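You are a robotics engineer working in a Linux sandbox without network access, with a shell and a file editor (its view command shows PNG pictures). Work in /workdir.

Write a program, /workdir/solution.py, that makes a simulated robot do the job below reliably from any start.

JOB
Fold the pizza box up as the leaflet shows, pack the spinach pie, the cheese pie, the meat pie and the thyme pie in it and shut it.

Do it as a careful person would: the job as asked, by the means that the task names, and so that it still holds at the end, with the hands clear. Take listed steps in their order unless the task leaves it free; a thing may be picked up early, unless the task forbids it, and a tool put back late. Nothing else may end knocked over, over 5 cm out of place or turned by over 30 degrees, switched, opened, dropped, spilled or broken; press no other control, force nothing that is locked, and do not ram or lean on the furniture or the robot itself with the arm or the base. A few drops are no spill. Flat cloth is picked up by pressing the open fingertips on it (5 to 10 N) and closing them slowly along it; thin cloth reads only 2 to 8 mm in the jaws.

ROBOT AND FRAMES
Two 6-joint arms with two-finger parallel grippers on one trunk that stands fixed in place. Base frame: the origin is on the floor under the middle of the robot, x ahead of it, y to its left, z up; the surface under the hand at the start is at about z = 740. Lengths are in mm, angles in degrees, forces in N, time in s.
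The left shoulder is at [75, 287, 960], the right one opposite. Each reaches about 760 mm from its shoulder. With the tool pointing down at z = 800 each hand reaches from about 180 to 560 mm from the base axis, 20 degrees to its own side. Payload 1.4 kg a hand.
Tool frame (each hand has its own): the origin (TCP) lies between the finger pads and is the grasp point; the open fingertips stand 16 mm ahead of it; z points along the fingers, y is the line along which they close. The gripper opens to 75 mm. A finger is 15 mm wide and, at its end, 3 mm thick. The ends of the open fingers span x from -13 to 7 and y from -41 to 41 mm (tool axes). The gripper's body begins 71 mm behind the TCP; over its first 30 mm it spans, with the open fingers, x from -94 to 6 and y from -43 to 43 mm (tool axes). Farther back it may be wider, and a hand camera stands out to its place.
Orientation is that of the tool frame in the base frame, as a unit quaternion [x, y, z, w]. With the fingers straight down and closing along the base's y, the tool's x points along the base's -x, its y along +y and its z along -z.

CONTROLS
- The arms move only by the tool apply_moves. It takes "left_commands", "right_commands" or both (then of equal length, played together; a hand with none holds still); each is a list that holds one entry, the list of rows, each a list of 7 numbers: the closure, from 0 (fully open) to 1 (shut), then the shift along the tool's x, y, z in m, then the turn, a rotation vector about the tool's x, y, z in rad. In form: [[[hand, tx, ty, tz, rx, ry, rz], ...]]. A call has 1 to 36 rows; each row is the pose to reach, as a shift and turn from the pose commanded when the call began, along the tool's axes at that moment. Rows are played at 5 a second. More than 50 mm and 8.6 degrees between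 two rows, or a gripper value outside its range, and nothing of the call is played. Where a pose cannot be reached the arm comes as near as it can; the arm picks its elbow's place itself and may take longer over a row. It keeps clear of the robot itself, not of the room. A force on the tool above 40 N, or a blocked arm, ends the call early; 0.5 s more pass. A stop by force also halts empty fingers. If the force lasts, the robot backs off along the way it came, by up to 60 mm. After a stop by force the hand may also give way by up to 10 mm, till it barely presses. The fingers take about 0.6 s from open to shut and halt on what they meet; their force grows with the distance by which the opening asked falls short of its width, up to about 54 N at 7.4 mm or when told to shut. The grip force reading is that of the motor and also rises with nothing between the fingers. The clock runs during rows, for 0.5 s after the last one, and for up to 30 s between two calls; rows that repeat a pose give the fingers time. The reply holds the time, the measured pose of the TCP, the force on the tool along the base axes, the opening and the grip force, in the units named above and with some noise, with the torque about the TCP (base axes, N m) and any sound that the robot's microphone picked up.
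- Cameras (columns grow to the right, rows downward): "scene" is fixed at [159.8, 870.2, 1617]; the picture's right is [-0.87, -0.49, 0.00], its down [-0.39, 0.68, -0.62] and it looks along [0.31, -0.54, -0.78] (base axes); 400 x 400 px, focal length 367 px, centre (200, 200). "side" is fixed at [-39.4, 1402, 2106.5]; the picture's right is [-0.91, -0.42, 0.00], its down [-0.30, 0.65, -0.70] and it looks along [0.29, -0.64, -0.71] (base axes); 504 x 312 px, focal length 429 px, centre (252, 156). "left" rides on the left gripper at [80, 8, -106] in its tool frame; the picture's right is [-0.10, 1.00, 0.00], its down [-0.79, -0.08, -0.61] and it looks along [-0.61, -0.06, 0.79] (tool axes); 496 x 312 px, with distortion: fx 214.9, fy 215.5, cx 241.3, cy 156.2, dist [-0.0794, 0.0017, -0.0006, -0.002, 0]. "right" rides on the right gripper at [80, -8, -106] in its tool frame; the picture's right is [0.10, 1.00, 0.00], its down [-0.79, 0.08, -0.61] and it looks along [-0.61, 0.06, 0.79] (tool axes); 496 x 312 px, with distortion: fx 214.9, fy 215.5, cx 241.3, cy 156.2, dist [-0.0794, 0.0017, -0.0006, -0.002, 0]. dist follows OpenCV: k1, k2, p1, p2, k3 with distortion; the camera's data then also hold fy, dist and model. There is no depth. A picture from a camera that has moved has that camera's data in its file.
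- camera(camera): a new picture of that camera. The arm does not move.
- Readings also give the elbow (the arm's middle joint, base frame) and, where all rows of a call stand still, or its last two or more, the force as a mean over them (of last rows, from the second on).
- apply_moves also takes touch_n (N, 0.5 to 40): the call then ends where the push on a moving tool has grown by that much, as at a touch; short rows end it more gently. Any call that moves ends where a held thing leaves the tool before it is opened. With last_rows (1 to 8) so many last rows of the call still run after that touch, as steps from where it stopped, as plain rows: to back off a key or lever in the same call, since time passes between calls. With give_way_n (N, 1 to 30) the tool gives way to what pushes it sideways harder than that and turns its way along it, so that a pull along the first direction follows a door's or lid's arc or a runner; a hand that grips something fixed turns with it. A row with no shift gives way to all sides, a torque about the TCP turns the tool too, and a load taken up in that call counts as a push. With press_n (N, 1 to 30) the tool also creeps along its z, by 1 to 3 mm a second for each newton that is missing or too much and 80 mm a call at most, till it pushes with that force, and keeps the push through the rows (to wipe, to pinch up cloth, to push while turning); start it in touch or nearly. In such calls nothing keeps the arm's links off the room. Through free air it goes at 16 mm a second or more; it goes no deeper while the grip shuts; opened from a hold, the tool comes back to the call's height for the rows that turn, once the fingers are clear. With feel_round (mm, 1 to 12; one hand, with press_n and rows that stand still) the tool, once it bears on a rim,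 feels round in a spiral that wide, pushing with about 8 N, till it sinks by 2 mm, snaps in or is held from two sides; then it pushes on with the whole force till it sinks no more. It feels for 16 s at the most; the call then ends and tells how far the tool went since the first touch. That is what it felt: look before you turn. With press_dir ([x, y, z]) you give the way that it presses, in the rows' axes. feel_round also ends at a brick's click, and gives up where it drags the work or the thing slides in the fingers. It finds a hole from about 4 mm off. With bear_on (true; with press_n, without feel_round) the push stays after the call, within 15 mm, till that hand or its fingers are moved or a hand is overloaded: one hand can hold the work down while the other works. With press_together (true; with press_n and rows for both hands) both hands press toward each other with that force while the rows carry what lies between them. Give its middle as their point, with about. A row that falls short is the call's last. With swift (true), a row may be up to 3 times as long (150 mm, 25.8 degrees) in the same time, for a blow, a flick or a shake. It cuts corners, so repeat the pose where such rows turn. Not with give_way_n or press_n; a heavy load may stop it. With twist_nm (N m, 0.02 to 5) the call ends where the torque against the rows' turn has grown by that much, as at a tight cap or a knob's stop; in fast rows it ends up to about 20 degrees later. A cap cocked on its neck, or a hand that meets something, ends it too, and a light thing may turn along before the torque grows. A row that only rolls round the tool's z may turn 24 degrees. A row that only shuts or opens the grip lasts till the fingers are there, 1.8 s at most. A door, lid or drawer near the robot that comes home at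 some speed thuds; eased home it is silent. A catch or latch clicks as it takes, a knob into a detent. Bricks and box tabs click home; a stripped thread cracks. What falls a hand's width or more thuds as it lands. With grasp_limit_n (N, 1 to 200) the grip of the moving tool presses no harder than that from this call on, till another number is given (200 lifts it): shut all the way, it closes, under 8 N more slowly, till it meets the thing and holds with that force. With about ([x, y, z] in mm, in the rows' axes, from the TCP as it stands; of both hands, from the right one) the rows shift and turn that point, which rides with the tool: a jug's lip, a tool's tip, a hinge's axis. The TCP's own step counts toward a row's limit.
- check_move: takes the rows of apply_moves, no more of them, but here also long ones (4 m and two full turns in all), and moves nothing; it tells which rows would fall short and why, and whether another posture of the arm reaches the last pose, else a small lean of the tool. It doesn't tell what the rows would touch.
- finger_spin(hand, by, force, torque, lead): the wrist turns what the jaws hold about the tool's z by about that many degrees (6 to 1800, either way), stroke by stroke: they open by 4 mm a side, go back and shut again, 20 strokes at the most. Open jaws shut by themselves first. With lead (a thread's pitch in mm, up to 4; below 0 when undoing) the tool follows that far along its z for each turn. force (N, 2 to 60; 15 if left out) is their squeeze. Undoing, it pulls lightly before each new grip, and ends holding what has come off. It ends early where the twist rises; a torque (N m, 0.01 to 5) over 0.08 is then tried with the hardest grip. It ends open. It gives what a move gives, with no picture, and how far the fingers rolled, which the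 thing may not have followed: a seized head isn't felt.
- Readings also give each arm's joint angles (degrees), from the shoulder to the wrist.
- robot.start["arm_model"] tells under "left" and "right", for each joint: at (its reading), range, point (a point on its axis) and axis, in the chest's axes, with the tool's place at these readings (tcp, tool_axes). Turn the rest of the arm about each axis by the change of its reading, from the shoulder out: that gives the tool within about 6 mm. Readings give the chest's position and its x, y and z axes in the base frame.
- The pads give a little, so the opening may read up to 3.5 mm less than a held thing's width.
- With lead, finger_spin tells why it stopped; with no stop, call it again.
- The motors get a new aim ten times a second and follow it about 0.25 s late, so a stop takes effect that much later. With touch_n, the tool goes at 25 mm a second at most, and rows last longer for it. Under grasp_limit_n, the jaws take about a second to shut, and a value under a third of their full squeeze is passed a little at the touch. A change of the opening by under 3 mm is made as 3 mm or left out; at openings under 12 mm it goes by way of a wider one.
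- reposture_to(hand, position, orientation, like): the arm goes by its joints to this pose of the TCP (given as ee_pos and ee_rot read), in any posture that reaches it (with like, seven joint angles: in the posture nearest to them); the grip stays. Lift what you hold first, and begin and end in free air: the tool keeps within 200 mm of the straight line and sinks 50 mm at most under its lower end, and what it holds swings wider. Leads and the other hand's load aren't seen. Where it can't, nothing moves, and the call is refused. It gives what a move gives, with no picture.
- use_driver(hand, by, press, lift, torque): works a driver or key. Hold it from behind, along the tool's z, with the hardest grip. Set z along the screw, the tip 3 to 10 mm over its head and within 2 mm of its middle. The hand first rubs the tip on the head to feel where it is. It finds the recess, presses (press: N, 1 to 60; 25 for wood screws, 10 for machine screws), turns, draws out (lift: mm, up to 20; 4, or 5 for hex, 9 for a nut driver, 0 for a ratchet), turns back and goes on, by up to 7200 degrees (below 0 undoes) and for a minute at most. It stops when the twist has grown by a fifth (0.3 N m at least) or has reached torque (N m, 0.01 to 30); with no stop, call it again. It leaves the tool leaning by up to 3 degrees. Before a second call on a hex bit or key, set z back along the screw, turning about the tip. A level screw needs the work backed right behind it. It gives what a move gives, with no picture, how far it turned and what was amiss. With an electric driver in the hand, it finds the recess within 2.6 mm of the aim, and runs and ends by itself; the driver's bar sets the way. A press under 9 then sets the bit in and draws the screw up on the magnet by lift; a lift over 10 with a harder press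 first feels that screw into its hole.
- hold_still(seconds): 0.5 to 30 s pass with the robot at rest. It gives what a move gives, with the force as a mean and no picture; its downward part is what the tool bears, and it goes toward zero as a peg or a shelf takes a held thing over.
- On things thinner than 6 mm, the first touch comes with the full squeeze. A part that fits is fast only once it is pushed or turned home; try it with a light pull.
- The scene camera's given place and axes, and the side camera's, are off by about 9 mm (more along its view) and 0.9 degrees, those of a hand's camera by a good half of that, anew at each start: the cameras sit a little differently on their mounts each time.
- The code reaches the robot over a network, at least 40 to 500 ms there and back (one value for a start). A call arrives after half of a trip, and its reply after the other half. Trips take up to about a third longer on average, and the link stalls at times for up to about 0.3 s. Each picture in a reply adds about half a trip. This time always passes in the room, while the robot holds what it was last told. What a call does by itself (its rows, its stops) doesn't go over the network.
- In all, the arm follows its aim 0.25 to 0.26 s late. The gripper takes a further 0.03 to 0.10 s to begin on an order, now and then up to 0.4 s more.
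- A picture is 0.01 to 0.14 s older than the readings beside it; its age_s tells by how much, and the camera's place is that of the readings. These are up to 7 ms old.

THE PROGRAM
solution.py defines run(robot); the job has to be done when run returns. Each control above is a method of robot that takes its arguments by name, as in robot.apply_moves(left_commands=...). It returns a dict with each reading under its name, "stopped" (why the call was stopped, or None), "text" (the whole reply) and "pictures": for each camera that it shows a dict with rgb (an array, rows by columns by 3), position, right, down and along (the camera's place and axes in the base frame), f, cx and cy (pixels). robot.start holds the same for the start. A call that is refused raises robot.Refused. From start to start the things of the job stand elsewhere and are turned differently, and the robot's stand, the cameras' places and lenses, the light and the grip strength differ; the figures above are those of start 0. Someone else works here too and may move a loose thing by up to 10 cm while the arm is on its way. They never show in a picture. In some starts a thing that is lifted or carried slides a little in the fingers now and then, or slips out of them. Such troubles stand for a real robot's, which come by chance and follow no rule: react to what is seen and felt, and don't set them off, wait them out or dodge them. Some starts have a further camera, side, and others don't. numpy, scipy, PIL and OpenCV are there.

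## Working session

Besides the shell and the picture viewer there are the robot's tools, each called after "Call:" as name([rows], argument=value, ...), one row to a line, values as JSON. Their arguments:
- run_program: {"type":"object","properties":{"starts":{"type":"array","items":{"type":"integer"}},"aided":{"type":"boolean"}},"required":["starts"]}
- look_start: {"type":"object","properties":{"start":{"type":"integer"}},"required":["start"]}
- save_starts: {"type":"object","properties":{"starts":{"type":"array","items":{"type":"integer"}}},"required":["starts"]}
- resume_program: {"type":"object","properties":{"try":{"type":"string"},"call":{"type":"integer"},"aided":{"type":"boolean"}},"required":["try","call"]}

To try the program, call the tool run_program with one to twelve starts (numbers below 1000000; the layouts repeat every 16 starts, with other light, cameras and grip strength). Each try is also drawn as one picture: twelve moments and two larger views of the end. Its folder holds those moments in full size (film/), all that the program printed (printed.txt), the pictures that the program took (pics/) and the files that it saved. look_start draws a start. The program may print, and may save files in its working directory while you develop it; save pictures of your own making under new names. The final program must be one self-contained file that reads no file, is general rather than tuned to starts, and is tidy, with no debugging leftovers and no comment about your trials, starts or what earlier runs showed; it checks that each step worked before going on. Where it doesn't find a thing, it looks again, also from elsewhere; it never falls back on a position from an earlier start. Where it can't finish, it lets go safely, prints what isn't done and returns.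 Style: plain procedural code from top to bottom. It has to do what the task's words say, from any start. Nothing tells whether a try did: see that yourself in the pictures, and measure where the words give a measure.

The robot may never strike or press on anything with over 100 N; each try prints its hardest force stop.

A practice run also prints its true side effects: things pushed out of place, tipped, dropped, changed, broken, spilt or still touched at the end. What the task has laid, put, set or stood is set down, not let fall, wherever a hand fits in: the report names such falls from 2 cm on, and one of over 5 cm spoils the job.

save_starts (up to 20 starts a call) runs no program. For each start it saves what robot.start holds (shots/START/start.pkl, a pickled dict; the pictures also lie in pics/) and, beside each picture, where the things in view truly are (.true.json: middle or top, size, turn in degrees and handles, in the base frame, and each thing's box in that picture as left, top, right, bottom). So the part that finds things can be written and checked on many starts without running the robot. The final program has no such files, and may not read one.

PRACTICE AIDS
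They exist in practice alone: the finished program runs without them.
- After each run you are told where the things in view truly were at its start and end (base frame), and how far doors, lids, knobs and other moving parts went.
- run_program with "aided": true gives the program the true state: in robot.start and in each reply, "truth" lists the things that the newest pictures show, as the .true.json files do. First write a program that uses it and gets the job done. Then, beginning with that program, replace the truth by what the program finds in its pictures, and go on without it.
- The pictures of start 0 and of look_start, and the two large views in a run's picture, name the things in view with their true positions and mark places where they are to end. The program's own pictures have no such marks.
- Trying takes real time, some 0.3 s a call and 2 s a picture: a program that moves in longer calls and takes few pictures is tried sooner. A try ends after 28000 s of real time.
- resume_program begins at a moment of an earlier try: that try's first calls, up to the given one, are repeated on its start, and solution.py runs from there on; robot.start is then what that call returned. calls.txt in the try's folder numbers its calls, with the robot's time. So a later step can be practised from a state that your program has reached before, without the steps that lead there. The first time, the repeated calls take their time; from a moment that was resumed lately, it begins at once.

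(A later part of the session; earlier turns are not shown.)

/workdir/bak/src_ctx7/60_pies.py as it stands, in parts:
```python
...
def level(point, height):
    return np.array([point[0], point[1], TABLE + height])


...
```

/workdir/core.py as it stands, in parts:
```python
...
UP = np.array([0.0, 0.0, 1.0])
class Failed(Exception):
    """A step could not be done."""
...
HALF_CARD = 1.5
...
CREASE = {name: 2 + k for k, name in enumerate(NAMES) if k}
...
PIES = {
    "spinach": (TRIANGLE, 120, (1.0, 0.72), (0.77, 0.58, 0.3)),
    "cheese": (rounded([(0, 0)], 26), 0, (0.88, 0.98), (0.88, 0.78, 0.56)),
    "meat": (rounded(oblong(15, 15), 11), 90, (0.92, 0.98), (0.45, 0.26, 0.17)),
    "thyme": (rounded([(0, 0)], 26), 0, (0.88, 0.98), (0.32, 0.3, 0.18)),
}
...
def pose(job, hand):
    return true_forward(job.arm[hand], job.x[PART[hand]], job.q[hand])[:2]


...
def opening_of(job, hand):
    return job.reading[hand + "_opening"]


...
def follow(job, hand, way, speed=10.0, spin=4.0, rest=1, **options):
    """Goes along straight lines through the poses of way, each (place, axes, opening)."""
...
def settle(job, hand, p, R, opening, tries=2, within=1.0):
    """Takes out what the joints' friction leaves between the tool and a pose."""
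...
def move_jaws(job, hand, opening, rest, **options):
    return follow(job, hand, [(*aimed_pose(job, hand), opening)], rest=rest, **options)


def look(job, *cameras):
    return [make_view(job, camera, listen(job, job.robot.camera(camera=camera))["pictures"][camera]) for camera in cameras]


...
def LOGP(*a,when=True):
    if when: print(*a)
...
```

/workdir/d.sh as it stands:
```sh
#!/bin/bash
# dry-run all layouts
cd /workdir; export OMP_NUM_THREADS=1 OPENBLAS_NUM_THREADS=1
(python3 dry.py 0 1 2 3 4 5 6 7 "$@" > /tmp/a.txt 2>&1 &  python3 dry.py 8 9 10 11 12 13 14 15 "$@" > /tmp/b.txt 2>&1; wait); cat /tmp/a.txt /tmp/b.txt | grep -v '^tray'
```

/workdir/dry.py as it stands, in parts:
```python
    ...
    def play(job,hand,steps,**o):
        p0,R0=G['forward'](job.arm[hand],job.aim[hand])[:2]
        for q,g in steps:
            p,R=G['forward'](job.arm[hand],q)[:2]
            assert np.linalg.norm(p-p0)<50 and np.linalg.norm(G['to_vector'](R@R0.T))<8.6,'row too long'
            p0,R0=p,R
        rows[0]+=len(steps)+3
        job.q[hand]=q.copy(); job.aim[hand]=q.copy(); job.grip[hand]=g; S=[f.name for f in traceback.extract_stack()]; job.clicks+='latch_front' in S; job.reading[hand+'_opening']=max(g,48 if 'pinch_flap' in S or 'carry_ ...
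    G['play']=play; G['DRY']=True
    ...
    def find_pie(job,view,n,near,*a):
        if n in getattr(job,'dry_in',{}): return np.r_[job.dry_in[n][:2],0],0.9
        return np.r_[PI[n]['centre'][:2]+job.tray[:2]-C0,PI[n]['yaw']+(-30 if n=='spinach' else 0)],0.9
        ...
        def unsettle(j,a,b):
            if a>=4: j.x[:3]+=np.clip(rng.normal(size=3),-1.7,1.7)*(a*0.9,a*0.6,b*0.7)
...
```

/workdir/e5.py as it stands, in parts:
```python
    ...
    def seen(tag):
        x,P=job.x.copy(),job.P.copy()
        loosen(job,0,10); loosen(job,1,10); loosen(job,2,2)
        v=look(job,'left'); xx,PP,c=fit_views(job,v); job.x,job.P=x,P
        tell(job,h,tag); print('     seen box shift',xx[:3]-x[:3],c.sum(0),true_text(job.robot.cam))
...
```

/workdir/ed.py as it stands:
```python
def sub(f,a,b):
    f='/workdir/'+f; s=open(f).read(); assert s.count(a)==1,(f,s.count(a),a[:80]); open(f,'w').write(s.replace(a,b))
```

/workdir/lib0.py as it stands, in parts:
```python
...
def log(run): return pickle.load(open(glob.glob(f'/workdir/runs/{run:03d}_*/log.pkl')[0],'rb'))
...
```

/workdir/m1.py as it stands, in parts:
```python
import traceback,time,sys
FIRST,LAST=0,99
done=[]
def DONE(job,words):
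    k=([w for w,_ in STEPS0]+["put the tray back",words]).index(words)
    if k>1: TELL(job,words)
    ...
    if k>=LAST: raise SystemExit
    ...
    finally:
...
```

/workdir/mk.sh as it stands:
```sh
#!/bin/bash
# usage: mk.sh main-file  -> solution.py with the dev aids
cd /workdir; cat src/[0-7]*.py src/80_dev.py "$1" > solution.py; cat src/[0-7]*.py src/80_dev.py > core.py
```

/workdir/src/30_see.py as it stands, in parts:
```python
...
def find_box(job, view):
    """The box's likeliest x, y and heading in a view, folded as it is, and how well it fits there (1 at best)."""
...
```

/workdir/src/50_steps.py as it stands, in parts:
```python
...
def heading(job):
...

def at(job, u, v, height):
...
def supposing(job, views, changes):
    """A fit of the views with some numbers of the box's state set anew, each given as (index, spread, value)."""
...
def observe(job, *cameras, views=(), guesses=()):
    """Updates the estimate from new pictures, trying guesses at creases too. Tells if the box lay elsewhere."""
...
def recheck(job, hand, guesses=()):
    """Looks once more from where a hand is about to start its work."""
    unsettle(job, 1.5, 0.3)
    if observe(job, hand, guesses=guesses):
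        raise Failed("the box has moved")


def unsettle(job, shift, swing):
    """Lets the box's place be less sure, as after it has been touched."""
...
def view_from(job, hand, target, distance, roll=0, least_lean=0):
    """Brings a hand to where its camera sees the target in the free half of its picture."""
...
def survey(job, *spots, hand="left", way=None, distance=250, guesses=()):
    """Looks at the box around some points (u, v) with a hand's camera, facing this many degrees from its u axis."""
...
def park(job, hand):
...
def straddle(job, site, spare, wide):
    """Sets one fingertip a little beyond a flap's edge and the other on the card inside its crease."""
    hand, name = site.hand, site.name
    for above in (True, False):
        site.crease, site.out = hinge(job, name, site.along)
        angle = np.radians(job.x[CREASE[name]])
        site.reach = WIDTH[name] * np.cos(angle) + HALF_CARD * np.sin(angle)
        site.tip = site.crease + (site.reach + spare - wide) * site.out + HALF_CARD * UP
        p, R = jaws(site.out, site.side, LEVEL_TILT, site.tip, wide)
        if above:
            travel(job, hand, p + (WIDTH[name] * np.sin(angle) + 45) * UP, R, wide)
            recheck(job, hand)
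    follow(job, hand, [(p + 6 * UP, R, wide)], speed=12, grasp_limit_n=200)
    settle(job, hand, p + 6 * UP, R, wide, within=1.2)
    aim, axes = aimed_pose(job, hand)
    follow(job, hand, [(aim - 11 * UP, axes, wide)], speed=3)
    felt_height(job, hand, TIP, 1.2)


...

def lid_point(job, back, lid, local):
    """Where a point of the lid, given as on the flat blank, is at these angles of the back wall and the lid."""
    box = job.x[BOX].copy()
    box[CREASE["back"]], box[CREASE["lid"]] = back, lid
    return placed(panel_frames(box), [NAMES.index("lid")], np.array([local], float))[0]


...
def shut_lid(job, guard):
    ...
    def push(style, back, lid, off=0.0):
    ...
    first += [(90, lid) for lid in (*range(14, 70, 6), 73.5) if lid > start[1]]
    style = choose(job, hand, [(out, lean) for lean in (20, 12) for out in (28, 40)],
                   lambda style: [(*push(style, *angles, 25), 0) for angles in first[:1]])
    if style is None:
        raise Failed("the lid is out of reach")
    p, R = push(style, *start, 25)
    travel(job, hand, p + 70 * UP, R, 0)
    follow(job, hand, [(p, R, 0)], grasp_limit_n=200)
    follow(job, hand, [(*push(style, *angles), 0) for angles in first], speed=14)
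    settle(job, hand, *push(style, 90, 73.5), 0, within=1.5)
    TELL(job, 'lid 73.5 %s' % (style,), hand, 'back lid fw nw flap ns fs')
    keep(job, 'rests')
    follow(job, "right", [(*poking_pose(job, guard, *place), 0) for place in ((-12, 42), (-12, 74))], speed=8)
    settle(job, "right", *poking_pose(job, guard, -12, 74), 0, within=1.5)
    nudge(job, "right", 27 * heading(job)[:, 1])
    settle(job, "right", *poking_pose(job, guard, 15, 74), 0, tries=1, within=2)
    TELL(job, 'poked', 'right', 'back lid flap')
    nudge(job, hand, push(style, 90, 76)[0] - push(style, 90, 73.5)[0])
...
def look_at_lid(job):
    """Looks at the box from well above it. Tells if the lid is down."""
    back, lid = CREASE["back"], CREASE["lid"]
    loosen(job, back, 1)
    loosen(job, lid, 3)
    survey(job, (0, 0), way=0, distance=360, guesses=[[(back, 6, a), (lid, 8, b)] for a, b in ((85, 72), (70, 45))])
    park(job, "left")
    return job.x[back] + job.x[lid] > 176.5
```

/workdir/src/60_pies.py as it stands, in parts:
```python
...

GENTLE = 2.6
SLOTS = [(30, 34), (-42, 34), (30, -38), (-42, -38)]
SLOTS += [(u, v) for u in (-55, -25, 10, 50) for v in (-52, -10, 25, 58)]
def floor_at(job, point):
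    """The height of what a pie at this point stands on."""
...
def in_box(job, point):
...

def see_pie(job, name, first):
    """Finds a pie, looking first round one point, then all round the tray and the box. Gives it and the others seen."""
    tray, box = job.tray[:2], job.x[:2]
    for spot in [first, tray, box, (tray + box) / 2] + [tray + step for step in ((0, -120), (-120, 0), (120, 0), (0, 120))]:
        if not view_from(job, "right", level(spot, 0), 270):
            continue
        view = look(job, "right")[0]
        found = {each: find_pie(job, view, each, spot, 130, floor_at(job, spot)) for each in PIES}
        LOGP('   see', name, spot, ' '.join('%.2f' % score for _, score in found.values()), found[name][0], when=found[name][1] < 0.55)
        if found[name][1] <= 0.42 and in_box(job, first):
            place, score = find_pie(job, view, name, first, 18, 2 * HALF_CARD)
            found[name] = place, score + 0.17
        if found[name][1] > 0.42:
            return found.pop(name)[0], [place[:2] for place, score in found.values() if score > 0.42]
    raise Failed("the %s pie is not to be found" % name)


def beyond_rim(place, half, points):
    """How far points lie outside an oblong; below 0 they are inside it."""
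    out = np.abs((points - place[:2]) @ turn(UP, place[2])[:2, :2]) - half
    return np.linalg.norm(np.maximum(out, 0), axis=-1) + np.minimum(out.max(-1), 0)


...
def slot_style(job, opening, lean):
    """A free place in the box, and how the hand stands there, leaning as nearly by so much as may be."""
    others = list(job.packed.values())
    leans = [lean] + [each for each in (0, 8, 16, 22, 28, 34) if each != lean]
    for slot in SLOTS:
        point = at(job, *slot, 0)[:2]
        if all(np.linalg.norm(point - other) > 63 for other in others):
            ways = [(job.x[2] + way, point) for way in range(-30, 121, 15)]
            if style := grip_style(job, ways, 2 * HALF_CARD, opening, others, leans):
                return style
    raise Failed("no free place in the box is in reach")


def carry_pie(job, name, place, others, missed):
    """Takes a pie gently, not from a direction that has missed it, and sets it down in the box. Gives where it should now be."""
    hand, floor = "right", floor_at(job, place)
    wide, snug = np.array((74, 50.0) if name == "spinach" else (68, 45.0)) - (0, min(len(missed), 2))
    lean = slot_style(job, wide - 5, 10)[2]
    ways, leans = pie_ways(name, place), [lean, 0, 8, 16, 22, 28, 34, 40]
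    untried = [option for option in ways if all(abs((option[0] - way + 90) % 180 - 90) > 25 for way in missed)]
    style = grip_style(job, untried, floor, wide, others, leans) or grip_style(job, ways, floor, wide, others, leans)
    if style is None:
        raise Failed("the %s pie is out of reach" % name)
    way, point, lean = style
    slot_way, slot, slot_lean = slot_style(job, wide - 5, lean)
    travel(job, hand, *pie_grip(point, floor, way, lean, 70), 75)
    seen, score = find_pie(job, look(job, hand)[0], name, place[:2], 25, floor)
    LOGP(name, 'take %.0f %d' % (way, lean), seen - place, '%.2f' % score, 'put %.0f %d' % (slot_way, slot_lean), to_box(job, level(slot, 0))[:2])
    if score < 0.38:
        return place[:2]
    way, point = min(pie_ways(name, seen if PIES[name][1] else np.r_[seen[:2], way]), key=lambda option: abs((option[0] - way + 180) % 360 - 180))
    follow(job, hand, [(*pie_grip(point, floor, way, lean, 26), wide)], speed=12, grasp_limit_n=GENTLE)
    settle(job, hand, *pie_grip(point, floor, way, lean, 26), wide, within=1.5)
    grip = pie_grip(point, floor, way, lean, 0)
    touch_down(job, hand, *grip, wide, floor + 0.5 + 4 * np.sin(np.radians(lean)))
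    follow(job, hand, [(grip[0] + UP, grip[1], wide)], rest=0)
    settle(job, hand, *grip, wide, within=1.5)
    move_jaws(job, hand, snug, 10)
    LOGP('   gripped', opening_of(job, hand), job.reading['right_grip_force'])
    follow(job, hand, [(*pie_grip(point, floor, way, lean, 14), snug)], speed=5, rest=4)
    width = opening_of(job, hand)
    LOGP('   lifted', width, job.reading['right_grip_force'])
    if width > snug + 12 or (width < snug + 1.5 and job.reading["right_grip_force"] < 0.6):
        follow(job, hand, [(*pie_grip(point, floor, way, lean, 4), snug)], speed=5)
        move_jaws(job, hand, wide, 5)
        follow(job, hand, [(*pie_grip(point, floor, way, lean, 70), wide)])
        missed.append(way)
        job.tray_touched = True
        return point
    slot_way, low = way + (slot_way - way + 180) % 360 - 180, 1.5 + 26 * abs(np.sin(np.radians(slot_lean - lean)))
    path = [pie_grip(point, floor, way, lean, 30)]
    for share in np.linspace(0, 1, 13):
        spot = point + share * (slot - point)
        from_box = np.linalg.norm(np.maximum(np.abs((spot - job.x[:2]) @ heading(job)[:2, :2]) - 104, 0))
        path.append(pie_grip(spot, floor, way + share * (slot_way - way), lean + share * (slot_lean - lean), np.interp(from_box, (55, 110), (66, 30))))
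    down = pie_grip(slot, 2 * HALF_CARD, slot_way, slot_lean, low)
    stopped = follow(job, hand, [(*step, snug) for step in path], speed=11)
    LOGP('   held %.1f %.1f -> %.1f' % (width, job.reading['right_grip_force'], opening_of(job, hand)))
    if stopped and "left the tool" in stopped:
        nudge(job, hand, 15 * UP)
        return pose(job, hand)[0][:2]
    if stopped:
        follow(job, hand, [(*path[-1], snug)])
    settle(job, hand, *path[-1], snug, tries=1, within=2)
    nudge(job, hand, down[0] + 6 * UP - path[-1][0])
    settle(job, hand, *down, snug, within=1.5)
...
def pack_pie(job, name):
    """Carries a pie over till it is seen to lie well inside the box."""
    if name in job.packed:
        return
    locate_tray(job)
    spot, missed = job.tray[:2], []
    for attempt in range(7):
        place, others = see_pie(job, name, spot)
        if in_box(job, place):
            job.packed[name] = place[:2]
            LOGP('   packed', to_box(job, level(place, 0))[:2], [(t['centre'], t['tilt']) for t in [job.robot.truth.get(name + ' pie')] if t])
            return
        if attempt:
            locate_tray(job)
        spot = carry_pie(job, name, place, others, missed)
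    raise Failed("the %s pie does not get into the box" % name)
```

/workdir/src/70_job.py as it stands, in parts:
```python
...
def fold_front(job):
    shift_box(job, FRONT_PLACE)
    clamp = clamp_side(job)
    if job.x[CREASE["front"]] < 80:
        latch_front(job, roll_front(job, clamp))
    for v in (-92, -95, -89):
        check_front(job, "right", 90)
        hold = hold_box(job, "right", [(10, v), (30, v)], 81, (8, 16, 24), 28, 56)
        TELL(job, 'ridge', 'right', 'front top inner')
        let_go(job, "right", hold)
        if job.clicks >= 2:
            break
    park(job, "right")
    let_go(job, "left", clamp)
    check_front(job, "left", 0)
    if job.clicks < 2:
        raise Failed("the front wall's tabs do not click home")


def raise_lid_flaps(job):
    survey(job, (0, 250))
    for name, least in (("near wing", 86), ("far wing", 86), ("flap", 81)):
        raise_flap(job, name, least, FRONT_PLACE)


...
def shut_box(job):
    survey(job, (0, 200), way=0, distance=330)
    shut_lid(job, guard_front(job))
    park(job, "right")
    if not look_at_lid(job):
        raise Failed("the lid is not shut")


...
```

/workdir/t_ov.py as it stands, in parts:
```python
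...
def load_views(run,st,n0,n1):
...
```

```bash
cd /workdir && cat > ed1.py <<'EOF'
from ed import sub
f='src/60_pies.py'
s=open(f).read()
a=s.index('def see_pie('); b=s.index('def beyond_rim(')
s=s[:a]+'''def packed_places(job):
    return [at(job, *spot, 0)[:2] for spot in job.packed.values()]


def see_pie(job, name, first):
    """Finds a pie, looking first round one point, then all round the tray and the box. Gives it and the others seen."""
    tray, box = job.tray[:2], job.x[:2]
    spots = [first, tray, box, (tray + box) / 2] + [tray + step for step in ((0, -120), (-120, 0), (120, 0), (0, 120))]
    for sure, spot in [(sure, spot) for sure in (0.56, 0.42) for spot in spots]:
        if not view_from(job, "right", level(spot, 0), 290):
            continue
        view = look(job, "right")[0]
        found = {each: find_pie(job, view, each, spot, 130, floor_at(job, spot)) for each in PIES}
        place, score = found.pop(name)
        LOGP('   see', name, spot, '%.2f' % score, place, when=score < 0.56)
        if in_box(job, spot):
            inside, fit = find_pie(job, view, name, spot, 18 if spot is first else 60, 2 * HALF_CARD)
            place, score = max((place, score + 0.14 * in_box(job, place)), (inside, fit + (0.31 if spot is first else 0.14)), key=lambda option: option[1])
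        if 0.2 < score <= sure and view_from(job, "right", level(place, 0), 230):
            place, score = find_pie(job, look(job, "right")[0], name, place[:2], 25, floor_at(job, place))
            score += 0.14 * in_box(job, place)
            LOGP('   closer %.2f' % score, place)
        if score > sure and all(np.linalg.norm(place[:2] - other) > 30 for other in packed_places(job)):
            return place, [other[:2] for other, fit in found.values() if fit > 0.42]
    raise Failed("the %s pie is not to be found" % name)


'''+s[b:]
open(f,'w').write(s)
sub(f,'''        if in_box(job, spot):
            inside, fit = find_pie(job, view, name, spot, 18 if spot is first else 60, 2 * HALF_CARD)
            place, score = max((place, score + 0.14 * in_box(job, place)), (inside, fit + (0.31 if spot is first else 0.14)), key=lambda option: option[1])
        if 0.2 < score <= sure and view_from(job, "right", level(place, 0), 230):
            place, score = find_pie(job, look(job, "right")[0], name, place[:2], 25, floor_at(job, place))
            score += 0.14 * in_box(job, place)
            LOGP('   closer %.2f' % score, place)
        if score > sure and all(''','''        if score <= sure and spot is first and in_box(job, first):
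            place, score = find_pie(job, view, name, first, 18, 2 * HALF_CARD)
            score += 0.15
        if 0.2 < score <= sure - ON_CARD * in_box(job, place) and view_from(job, "right", level(place, 0), 230):
            place, score = find_pie(job, look(job, "right")[0], name, place[:2], 25, floor_at(job, place))
            LOGP('   closer %.2f' % score, place)
        if score > sure - ON_CARD * in_box(job, place) and all(''')
sub(f,'''GENTLE = 2.6
''','''GENTLE = 1.6
# A crust stands out by so much less on the box's card than on the tray.
ON_CARD = 0.14
''')
sub(f,'others = list(job.packed.values())','others = packed_places(job)')
sub(f,'''def carry_pie(''','''def close_gently(job, width):
    """Shuts the right jaws step by step round a pie of about this width, till they press lightly. Gives their setting."""
    for opening in width + 3.2 * np.arange(3, -4, -1):
        move_jaws(job, "right", opening, 3)
        if job.reading["right_grip_force"] > GENTLE:
            break
    return opening


def carry_pie(''')
sub(f,'''    wide, snug = np.array((74, 50.0) if name == "spinach" else (68, 45.0)) - (0, min(len(missed), 2))
''','''    wide, width = (74, 54.5) if name == "spinach" else (68, 48.6)
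''')
sub(f,'speed=12, grasp_limit_n=GENTLE)','speed=12, grasp_limit_n=200)')
sub(f,'    move_jaws(job, hand, snug, 10)\n','    snug = close_gently(job, width)\n')
sub(f,'''    width = opening_of(job, hand)
    LOGP('   lifted', width, job.reading['right_grip_force'])
    if width > snug + 12 or (width < snug + 1.5 and job.reading["right_grip_force"] < 0.6):
''','''    LOGP('   lifted', opening_of(job, hand), job.reading['right_grip_force'])
    if opening_of(job, hand) > width + 9 or job.reading["right_grip_force"] < 0.7:
''')
sub(f,"""    LOGP('   held %.1f %.1f -> %.1f' % (width, job.reading['right_grip_force'], opening_of(job, hand)))""","""    LOGP('   held', opening_of(job, hand), job.reading['right_grip_force'])""")
sub(f,'''        place, others = see_pie(job, name, spot)
        if in_box(job, place):
            job.packed[name] = place[:2]
''','''        unsettle(job, 1.5, 0.3)
        observe(job, "scene")
        place, others = see_pie(job, name, spot)
        if in_box(job, place):
            job.packed[name] = (place[:2] - job.x[:2]) @ heading(job)[:2, :2]
''')
EOF
python3 ed1.py; cat t_ov.py; cat dry.py | cut -c1-220; for s in 53 62 49; do tail -n 14 runs/063_start$s/log.txt | cut -c1-170; done
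```

```text
"""overlay: t_ov.py run start n0 n1 [name=val ...] ; draws estimate edges after the fit on the pictures n0..n1"""
from core import *
import lib0,sys
class Rb: pass
def load_views(run,st,n0,n1):
    r=Rb(); r.start=lib0.load(st%16); job=begin(r); out=[]
    for L in lib0.logs(run,st):
        if n0<=L['n']<=n1:
            note(job,L['read']); job.x=L['x'].copy(); job.P=L['P'].astype(float); out.append((L,make_view(job,L['cam'],L['pic'])))
    return job,out
def draw(job,view,pic,x,S=1.5):
    im=cv2.resize(pic['rgb'],None,fx=S,fy=S,interpolation=cv2.INTER_CUBIC).copy()
    k,pts,px,nm=seen_edges(job,view,panel_frames(x[BOX]))
    if len(k):
        sh,f=find_edges(view,px,nm,np.full(len(k),3.0))
        for p,ok in zip(px,f): cv2.circle(im,tuple(np.round((p+0.5)*S-0.5).astype(int).tolist()),1,(0,160,255) if ok else (255,0,0),-1)
    out=np.zeros((600,744,3),np.uint8); out[:im.shape[0],:im.shape[1]]=im[:600,:744]; return out
if __name__=='__main__':
    run,st,n0,n1=map(int,sys.argv[1:5])
    job,V=load_views(run,st,n0,n1); print([(L['n'],L['cam']) for L,v in V])
    job.x=V[0][0]['x'].copy(); job.P=V[0][0]['P'].astype(float)
    ch=[(CREASE[[n for n in NAMES if SHORT[n]==a.split('=')[0]][0]],2,float(a.split('=')[1])) for a in sys.argv[5:]]
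    fit=supposing(job,[v for L,v in V],ch); job.x=fit.x; print(est(job),fit.share,fit.merit)
    lib0.save('ov',lib0.mosaic([draw(job,v,L['pic'],fit.x) for L,v in V],2))
"""kinematic dry run of solution.py: checks reach and row sizes. usage: dry.py starts..."""
import os,sys,types,numpy as np,io,contextlib,pickle,traceback,time
import lib0
for st in [int(a) for a in sys.argv[1:] if a[0]!='-'] or [9]:
    ROOM=[0]; G={'ROOM':ROOM}; exec(compile(open('solution.py').read().replace('    return min(room)','    ROOM[0]=room; return min(room)'),'solution.py','exec'),G)
    rows=[0]
    def play(job,hand,steps,**o):
        p0,R0=G['forward'](job.arm[hand],job.aim[hand])[:2]
        for q,g in steps:
            p,R=G['forward'](job.arm[hand],q)[:2]
            assert np.linalg.norm(p-p0)<50 and np.linalg.norm(G['to_vector'](R@R0.T))<8.6,'row too long'
            p0,R0=p,R
        rows[0]+=len(steps)+3
        job.q[hand]=q.copy(); job.aim[hand]=q.copy(); job.grip[hand]=g; S=[f.name for f in traceback.extract_stack()]; job.clicks+='latch_front' in S; job.reading[hand+'_opening']=max(g,48 if 'pinch_flap' in S or 'carry_
    G['play']=play; G['DRY']=True
    _fv=G['fit_views']; G['fit_views']=lambda j,v,**k:_fv(j,v,**k) if v and v[0]!='view' else (j.x,j.P,np.ones((15,2))*20)
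    G['card_covered']=lambda *a:0; G['look']=lambda job,*a:['view']*len(a); G['learn_mount']=lambda *a:False
    for n in('cheat','DEBUG','TELL','AFTER','tell','keep','dump','felt_height'): G[n]=lambda *a,**k:None
    G['truth_of']=G['all_truth']=lambda *a:20
    TR=lib0.truth(st); PI={n[:-4]:t for n,t in TR.items() if n.endswith(' pie')}; C0=np.mean([t['centre'][:2] for t in PI.values()],0)
    d=np.subtract(PI['thyme']['centre'],PI['spinach']['centre'])+np.subtract(PI['cheese']['centre'],PI['meat']['centre']); TY=np.degrees(np.arctan2(d[1],d[0]))-90
    G['find_tray']=lambda job,*a:((np.r_[C0,TY%180] if job.tray is None else job.tray.copy()),0.9)
    def find_pie(job,view,n,near,*a):
        if n in getattr(job,'dry_in',{}): return np.r_[job.dry_in[n][:2],0],0.9
        return np.r_[PI[n]['centre'][:2]+job.tray[:2]-C0,PI[n]['yaw']+(-30 if n=='spinach' else 0)],0.9
    G['find_pie']=find_pie
    bp=lib0.boxpose(st); G['find_box']=lambda job,v:(np.array([bp['x'],bp['y'],bp['yaw']]),0.9)
    _cp=G['carry_pie']
    def carry(job,n,*a): r=_cp(job,n,*a); job.dry_in={**getattr(job,'dry_in',{}),n:r}; return r
    G['carry_pie']=carry
    G['TRUE']=lambda *a:''
    if '-vv' not in sys.argv: G['LOGP']=lambda *a,**k:None
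    END={0:-280,1:-428,6:-478,8:-378,15:-415,10:-410,11:-437,3:-437}.get(st,C0[1]-150)
    SEED=int(os.environ.get('SEED',0)); rng=np.random.default_rng(SEED*100+st)
    if SEED:
        _b=G['begin']
        def begin(r):
            j=_b(r)
            for h in G['HANDS']: j.x[G['PART'][h]]+=rng.normal(size=28)*G['ARM_SPREAD']*0.8
            return j
        G['begin']=begin
        _u=G['unsettle']
        def unsettle(j,a,b):
            if a>=4: j.x[:3]+=np.clip(rng.normal(size=3),-1.7,1.7)*(a*0.9,a*0.6,b*0.7)
        G['unsettle']=unsettle
    EDGE={0:262,1:292,2:275,3:338,4:180,5:130,6:150,7:190,8:135,9:190,10:235,11:200,12:185,13:280,14:250,15:275}[st]
    G['touch_down']=lambda job,hand,p,R,o,h:G['follow'](job,hand,[(p,R,o)]) or (p[0]>EDGE and p[1]>END)
    if '-vv' in sys.argv: G['TELL']=lambda job,tag,hand=None,only=None:(hand and tag[:4] not in('back','lid ')) or print('  ',tag,G['est'](job))
    if '-w' in sys.argv:
        _ch=G['choose']
        def why(job,hand,poses):
            q=G['MID_JOINTS']*1.0; fr=G['panel_frames'](job.x[:17]); out=[]
            for p,R,o in poses:
                q2,miss=G['inverse'](job.arm[hand],job.x[G['PART'][hand]],p,R,q)
                if miss>1: return out+['unreachable %.0f q %s'%(miss,np.round(q2))]
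                q=q2; lim=job.arm[hand].range; tl=np.minimum(q-lim[:,0],lim[:,1]-q)
                c=G['clearance'](job,hand,q,o,fr); r=ROOM[0]
                out.append('j%d:%.0f el%.0f c%d:%.0f'%(tl.argmin(),tl.min(),q[2],np.argmin(r),c))
            return out
        def choose(job,hand,styles,poses_of,enough=20):
            s=_ch(job,hand,styles,poses_of,enough)
            if s is None or os.environ.get('IN') in [f.name for f in traceback.extract_stack()]:
                print(' style',s,'at',job.x[:3])
                for st in list(styles)[:int(os.environ.get("NS",12))]: print('  ',st,why(job,hand,poses_of(st)))
            return s
        G['choose']=choose
    _sb=G['spy_begin']
    class R:
        start=lib0.load(st); Refused=Exception
        start['truth']=list(lib0.truth(st).values())
        hold_still=staticmethod(lambda **k:R.start); check_move=staticmethod(lambda **k:{'text':''})
    out=io.StringIO(); t=time.time()
    try:
        with contextlib.redirect_stdout(out): G['run'](R)
        F=[l[:230] for l in out.getvalue().split('\n') if 'FAILED' in l]; F=F[:1]+['x%d'%len(F)]+['GAVE UP']*('Not done' in out.getvalue()) if F else F
        print(st,*F) if F else print(st,'ok %ds/%dc; '%(rows[0]/5,time.time()-t),end='')
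    except Exception as e:
        tb=traceback.extract_tb(e.__traceback__); print(st,'FAILED',repr(e),[(f.name,f.lineno) for f in tb[1:]])
    if '-v' in sys.argv or '-vv' in sys.argv: print(out.getvalue(),end='')
== kept 1141 rests
#1149 poked tip [ -0.  -86.1  76.5] lag [ 0 -2  1] F [1 0 0] op 0.0 T: 
#1155 lid in tip [  1.  -55.1  86.3] lag [2 2 0] F [1 0 0] op 0.0 T: 
#1159 lid 90 tip [ -3.5 -49.9  48.7] lag [0 0 1] F [0 0 0] op 0.0 T: 
#1175 shut the lid est [392.2   5.5  10.4] fs=91 ns=92 ffe=87 nfe=87 fbe=86 nbe=85 front=91 top=84 inner=95 back=88 lid=89 fw=79 nw=90 flap=86 sh 0.77
      T:  |
== kept 1175 8 t=1465
#1179 put the tray back est [392.2   5.5  10.4] fs=91 ns=92 ffe=87 nfe=87 fbe=86 nbe=85 front=91 top=84 inner=95 back=88 lid=89 fw=79 nw=90 flap=86 sh 0.77
      T:  |
== kept 1179 9 t=1468
#1185 keep the lid shut est [392.    5.1  10.2] fs=91 ns=92 ffe=87 nfe=87 fbe=86 nbe=85 front=91 top=84 inner=95 back=88 lid=89 fw=79 nw=90 flap=86 sh 0.79
      T:  |
== kept 1185 10 t=1476
The box is folded, packed and shut.
== kept 1243 rests
#1251 poked tip [  1.8 -86.   78.6] lag [ 0 -4  4] F [ 0 -1  0] op 0.0 T: 
#1257 lid in tip [  1.3 -55.   88.6] lag [0 3 2] F [1 1 0] op 0.0 T: 
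#1261 lid 90 tip [ -5.7 -47.9  47.1] lag [-1  3  0] F [0 0 1] op 0.0 T: 
#1277 shut the lid est [387.1  16.1   8.6] fs=91 ns=93 ffe=88 nfe=87 fbe=86 nbe=89 front=91 top=84 inner=95 back=89 lid=90 fw=85 nw=90 flap=85 sh 0.66
      T:  |
== kept 1277 8 t=1431
#1281 put the tray back est [387.1  16.1   8.6] fs=91 ns=93 ffe=88 nfe=87 fbe=86 nbe=89 front=91 top=84 inner=95 back=89 lid=90 fw=85 nw=90 flap=85 sh 0.66
      T:  |
== kept 1281 9 t=1433
#1287 keep the lid shut est [387.6  15.2   8.4] fs=91 ns=92 ffe=88 nfe=87 fbe=86 nbe=89 front=91 top=84 inner=95 back=92 lid=87 fw=85 nw=90 flap=85 sh 0.74
      T:  |
== kept 1287 10 t=1440
The box is folded, packed and shut.
#1395 lid in tip [  0.3 -53.6  87.1] lag [0 1 2] F [0 0 0] op 0.0 T: 
#1399 lid 90 tip [ -5.9 -50.6  46.2] lag [-1  0  1] F [ 2 -2  0] op 0.0 T: 
#1415 shut the lid est [405.7 -25.1   1.4] fs=92 ns=90 ffe=88 nfe=85 fbe=85 nbe=86 front=90 top=84 inner=95 back=88 lid=90 fw=80 nw=87 flap=85 sh 0.86
      T:  |
== kept 1415 8 t=1556
   slide (180, -1, 0, 0) [476. -87.  92.] [ 458. -229.   90.] 0.70
   touch -2.2
#1473 put the tray back est [403.2 128.2   2.5] fs=92 ns=89 ffe=88 nfe=85 fbe=85 nbe=86 front=90 top=84 inner=95 back=92 lid=87 fw=80 nw=87 flap=85 sh 0.82
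      T:  |
== kept 1473 9 t=1617
#1479 keep the lid shut est [402.8 128.5   2.5] fs=92 ns=89 ffe=88 nfe=85 fbe=85 nbe=86 front=90 top=84 inner=95 back=93 lid=85 fw=80 nw=87 flap=85 sh 0.87
      T:  |
== kept 1479 10 t=1623
The box is folded, packed and shut.
```

```bash
cd /workdir && ./mk.sh m1.py && cat > t_lid.py <<'EOF'
from t_ov import *
import re
for run,st in [(63,s) for s in (53,62,49,51,54,59,60,63)]:
    txt=open(f'runs/{run:03d}_start{st}/log.txt').read()
    for m in re.finditer(r'== kept (\d+) (8|10) t',txt):
        n=int(m[1]); job,V=load_views(run,st,n-8,n)
        V=V[-3:] if V[-1][0]['cam']=='side' else V[-2:]
        job.x=V[0][0]['x'].copy(); job.P=V[0][0]['P'].astype(float); views=[v for L,v in V]
        back,lid=CREASE['back'],CREASE['lid']
        G=[[]]+[[(back,6,a),(lid,8,b)] for a,b in ((85,72),(70,45),(55,20),(30,5))]
        fits=[supposing(job,views,c) for c in G]
        if max(f.share for f in fits)<0.85:
            for place,score in [find_box(job,v) for v in views]:
                if score>0.3: fits+=[supposing(job,views,[*zip(range(3),(15,15,3),place),*c]) for c in G]
        b=max(fits,key=lambda f:f.merit)
        print(st,n,[L['cam'] for L,v in V],len(fits),'first %.2f %.0f+%.0f'%(fits[0].share,fits[0].x[back],fits[0].x[lid]),'best %.2f/%d'%(b.share,b.merit-fits[0].merit),b.x[:3],b.x[[back,lid]])
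EOF
python3 t_lid.py; for s in 53 62 49 60 51; do grep -E "lid 73.5" runs/063_start$s/log.txt | cut -c1-120; done; sed -n '/^def find_box/,/^def rounded/p;/^def card_covered/,/^def measure/p' src/30_see.py
```

```text
53 1175 ['left', 'scene'] 5 first 0.77 88+89 best 0.97/32857 [393.5   5.7  10.3] [39.6 16.5]
53 1185 ['left', 'scene'] 5 first 0.79 88+89 best 0.98/33225 [392.5   5.2  10.1] [32.  14.8]
62 1277 ['left', 'scene'] 5 first 0.66 89+90 best 0.91/32784 [389.4  15.1   7.7] [40.1 15. ]
62 1287 ['left', 'scene'] 5 first 0.73 91+87 best 0.88/31587 [388.7  15.4   7.8] [33.1 11.9]
49 1415 ['left', 'scene'] 5 first 0.86 88+90 best 0.98/29700 [403.9 -23.5   1.8] [43.2 15.2]
49 1479 ['left', 'scene'] 5 first 0.87 93+85 best 0.96/30442 [402.7 128.8   2.6] [37.2  6.7]
51 1083 ['left', 'scene'] 5 first 1.00 87+91 best 1.00/0 [383.3 119.1  -0.5] [86.8 91.4]
51 1136 ['left', 'scene'] 5 first 1.00 87+91 best 1.00/0 [383.  118.5  -0.5] [86.8 91.4]
54 1175 ['left', 'scene'] 5 first 1.00 86+92 best 1.00/0 [387.6 121.9   5.7] [86.5 92.3]
54 1235 ['left', 'scene'] 5 first 1.00 85+93 best 1.00/0 [378.2 215.5   6.9] [85.4 93.2]
59 1207 ['left', 'scene'] 5 first 1.00 88+91 best 1.00/0 [390.  117.3   6.2] [87.8 90.6]
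59 1260 ['left', 'scene'] 5 first 1.00 88+90 best 1.00/0 [389.9 116.9   6.2] [87.9 90.4]
63 1170 ['left', 'scene'] 5 first 0.98 86+92 best 0.98/0 [396.6 119.3   7.5] [86.2 92.1]
63 1230 ['left', 'scene'] 5 first 0.98 86+92 best 0.98/0 [390.1 165.9   8. ] [86.3 92.2]
#1077 lid 73.5 (28, 20) tip [ 10.2   1.7 140.2] lag [ 9 49 38] F [-2 12 28] op 0.0 T: 
#1141 lid 73.5 (28, 20) tip [  0.1 -50.3 102.4] lag [ 1  2 -1] F [-2  1 -1] op 0.0 T: 
#1175 lid 73.5 (28, 20) tip [ 15.    2.1 149.2] lag [14 50 46] F [-3 13 27] op 0.0 T: 
#1243 lid 73.5 (28, 20) tip [ -0.2 -50.1 102.7] lag [-2  4 -2] F [-1  1 -1] op 0.0 T: 
#1315 lid 73.5 (28, 20) tip [ 29.1   1.2 146.5] lag [27 49 44] F [ 0 14 25] op 0.0 T: 
#1381 lid 73.5 (28, 20) tip [ -1.1 -50.1 103.3] lag [-1  0  1] F [-1  1  0] op 0.0 T: 
#1050 lid 73.5 (28, 20) tip [  8.8   4.4 149.7] lag [ 8 52 47] F [-2 15 28] op 0.0 T: 
#1047 lid 73.5 (28, 20) tip [  0.5 -51.3 102.4] lag [ 1 -2  4] F [-1  0  0] op 0.0 T: 
def card_covered(job, view, box):
    """How many more of the pixels that the box would cover in a view have the card's colour than have not."""
    points = placed(panel_frames(box), EDGE_PANEL, EDGE_POINT)
    pixels, depth = project(view, points)
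    shape = np.zeros(view.light.shape, np.uint8)
    for k in np.unique(EDGE_PANEL[depth > 20]):
        outline = np.round(8 * pixels[(EDGE_PANEL == k) & (depth > 20)]).astype(np.int32)
        cv2.fillPoly(shape, [outline], 1, shift=3)
    rgb = view.rgb[shape > 0] / view.white
    return (card_colour(np.log((rgb[:, 0] + 0.05) / (rgb[:, 2] + 0.05))) * (rgb.max(1) > 0.25)).sum()


def card_colour(warmth):
    return np.clip((warmth - 0.24) / 0.1, -1, 1)


def measure(job, rows, misses, noise):
def find_box(job, view):
    """The box's likeliest x, y and heading in a view, folded as it is, and how well it fits there (1 at best)."""
    plan = from_above(job, view, (-100, -600), (1000, 1100), 5.0, 0)
    card = np.where(plan.known & (plan.light > 0.3), card_colour(plan.warmth), 0)
    frames = panel_frames(np.r_[0, 0, 0, job.x[3:17]])
    corners = [outline @ R[:, :2].T + t - TABLE * UP for R, t, outline in zip(*frames, OUTLINES)]
    slant = (job.x[:2] - view.eye[:2]) / (view.eye[2] - TABLE)

    def score_at(R):
        shape = drawn([part[:, :2] @ R + part[:, 2:] * slant for part in corners], plan.cell, 450)
        return standing_out(card, shape, 12, 6)

    return best_match(plan, job.x[2] + np.arange(-60, 61, 2.0), score_at)


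# ---------------------------------------------------------------- the tray and the pies

def rounded(corners, radius):
```

```bash
cd /workdir && cat > ed1.py <<'EOF'
from ed import sub
f='src/50_steps.py'
sub(f,'''    follow(job, hand, [(*push(style, *angles), 0) for angles in first], speed=14)
    settle(''','''    stopped = follow(job, hand, [(*push(style, *angles), 0) for angles in first], speed=14)
    if stopped or np.linalg.norm(pose(job, hand)[0] - push(style, 90, 73.5)[0]) > 22:
        follow(job, hand, [(*push(style, *angles), 0) for angles in first[-5::-2]] + [(p, R, 0), (p + 70 * UP, R, 0)])
        raise Failed("the lid jams")
    settle(''')
sub(f,'''    survey(job, (0, 0), way=0, distance=360, guesses=[[(back, 6, a), (lid, 8, b)] for a, b in ((85, 72), (70, 45))])
    park(job, "left")
    return job.x[back] + job.x[lid] > 176.5
''','''    survey(job, (0, 0), way=0, distance=360, guesses=LID_GUESSES)
    park(job, "left")
    return job.x[back] + job.x[lid] > 176 and job.share > 0.8
''')
sub(f,'''def lid_point(''','''LID_GUESSES = [[(CREASE["back"], 6, back), (CREASE["lid"], 8, lid)] for back, lid in ((85, 72), (70, 45), (52, 20), (33, 8))]


def lid_point(''')
sub('src/70_job.py','''    survey(job, (0, 200), way=0, distance=330)
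    shut_lid''','''    survey(job, (0, 200), way=0, distance=330, guesses=LID_GUESSES if job.setbacks else ())
    shut_lid''')
sub('src/70_job.py','(("near wing", 86), ("far wing", 86), ("flap", 81))','(("near wing", 87), ("far wing", 87), ("flap", 81))')
EOF
python3 ed1.py; ./mk.sh m1.py; ./d.sh | cut -c1-600; RETRY=1 SEED=3 ./d.sh | cut -c1-600
```

```text
0 FAILED the spinach pie does not get into the box ['pack_pies', 'pack_pie'] x1
1 FAILED the spinach pie does not get into the box ['pack_pies', 'pack_pie'] x1
2 FAILED the spinach pie does not get into the box ['pack_pies', 'pack_pie'] x1
3 FAILED the spinach pie does not get into the box ['pack_pies', 'pack_pie'] x1
4 FAILED the spinach pie does not get into the box ['pack_pies', 'pack_pie'] x1
5 FAILED the spinach pie does not get into the box ['pack_pies', 'pack_pie'] x1
6 FAILED the spinach pie does not get into the box ['pack_pies', 'pack_pie'] x1
7 FAILED the spinach pie does not get into the box ['pack_pies', 'pack_pie'] x1
8 FAILED the spinach pie does not get into the box ['pack_pies', 'pack_pie'] x1
9 FAILED the spinach pie does not get into the box ['pack_pies', 'pack_pie'] x1
10 FAILED the spinach pie does not get into the box ['pack_pies', 'pack_pie'] x1
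11 FAILED the spinach pie does not get into the box ['pack_pies', 'pack_pie'] x1
12 FAILED the spinach pie does not get into the box ['pack_pies', 'pack_pie'] x1
13 FAILED the spinach pie does not get into the box ['pack_pies', 'pack_pie'] x1
14 FAILED the spinach pie does not get into the box ['pack_pies', 'pack_pie'] x1
15 FAILED the spinach pie does not get into the box ['pack_pies', 'pack_pie'] x1
0 FAILED the spinach pie does not get into the box ['pack_pies', 'pack_pie'] x4 GAVE UP
1 FAILED the spinach pie does not get into the box ['pack_pies', 'pack_pie'] x4 GAVE UP
2 FAILED the spinach pie does not get into the box ['pack_pies', 'pack_pie'] x4 GAVE UP
3 FAILED the spinach pie does not get into the box ['pack_pies', 'pack_pie'] x4 GAVE UP
4 FAILED the spinach pie does not get into the box ['pack_pies', 'pack_pie'] x4 GAVE UP
5 FAILED the spinach pie does not get into the box ['pack_pies', 'pack_pie'] x4 GAVE UP
6 FAILED the spinach pie does not get into the box ['pack_pies', 'pack_pie'] x4 GAVE UP
7 FAILED the spinach pie does not get into the box ['pack_pies', 'pack_pie'] x4 GAVE UP
8 FAILED the spinach pie does not get into the box ['pack_pies', 'pack_pie'] x4 GAVE UP
9 FAILED the spinach pie does not get into the box ['pack_pies', 'pack_pie'] x4 GAVE UP
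10 FAILED the spinach pie does not get into the box ['pack_pies', 'pack_pie'] x4 GAVE UP
11 FAILED the spinach pie does not get into the box ['pack_pies', 'pack_pie'] x4 GAVE UP
12 FAILED the spinach pie does not get into the box ['pack_pies', 'pack_pie'] x4 GAVE UP
13 FAILED the spinach pie does not get into the box ['pack_pies', 'pack_pie'] x4 GAVE UP
14 FAILED the spinach pie does not get into the box ['pack_pies', 'pack_pie'] x4 GAVE UP
15 FAILED the spinach pie does not get into the box ['pack_pies', 'pack_pie'] x4 GAVE UP
```

```bash
cd /workdir && sed -i "s/job.reading\[hand+'_grip_force'\]=3;/job.reading[hand+'_grip_force']=3*(g<50);/" dry.py; ./d.sh | cut -c1-600; RETRY=1 SEED=3 ./d.sh | cut -c1-600; IN=fold_front python3 dry.py 3 0 -w -v | grep -A5 "style ((" | cut -c1-150 | head -30
```

```text
0 ok 1013s/9c; 1 ok 1136s/9c; 2 ok 1131s/9c; 3 ok 1119s/11c; 4 ok 1000s/7c; 5 ok 1011s/11c; 6 ok 1063s/8c; 7 ok 1034s/8c; 8 ok 1054s/9c; 9 ok 997s/7c; 10 ok 1077s/9c; 11 ok 1093s/10c; 12 ok 1014s/8c; 13 ok 1112s/11c; 14 ok 1078s/9c; 15 ok 1109s/9c; 
0 ok 1014s/9c; 1 ok 1186s/11c; 2 ok 1151s/10c; 3 ok 1216s/14c; 4 ok 1018s/7c; 5 ok 1012s/10c; 6 ok 1056s/9c; 7 ok 1052s/8c; 8 ok 1061s/10c; 9 ok 1015s/9c; 10 ok 1075s/8c; 11 ok 1107s/9c; 12 ok 1003s/7c; 13 ok 1072s/9c; 14 ok 1090s/10c; 15 ok 1124s/9c; 
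 style ((10, -92), 16, 1) at [401. 120.   0.]
   ((10, -92), 8, 1) ['j3:15 el43 c9:16', 'j3:29 el56 c9:12']
   ((10, -92), 8, -1) ['unreachable 69 q [ 37.  36.  80.  56.  84. 117.]']
   ((10, -92), 16, 1) ['j3:29 el61 c9:25', 'j3:42 el70 c9:19']
   ((10, -92), 16, -1) ['unreachable 64 q [ 35.  31.  90.  45.  78. 117.]']
   ((10, -92), 24, 1) ['j3:41 el74 c9:35', 'j3:54 el82 c9:24']
--
 style ((10, -92), 16, 1) at [369. 132.   0.]
   ((10, -92), 8, 1) ['j3:19 el52 c9:12', 'j3:33 el63 c9:10']
   ((10, -92), 8, -1) ['unreachable 83 q [ 41.  31.  87.  53.  85. 117.]']
   ((10, -92), 16, 1) ['j3:33 el68 c9:21', 'j3:46 el77 c9:17']
   ((10, -92), 16, -1) ['unreachable 78 q [ 39.  27.  96.  42.  79. 117.]']
   ((10, -92), 24, 1) ['j3:45 el80 c9:31', 'j3:58 el88 c9:24']
```

```bash
cd /workdir && sed -i 's/\[(10, v), (30, v)\]/[(24, v), (40, v)]/' src/70_job.py && ./mk.sh m1.py && python3 dry.py 3 0 && echo
```

```text
3 ok 1119s/11c; 0 ok 1014s/8c; 
```

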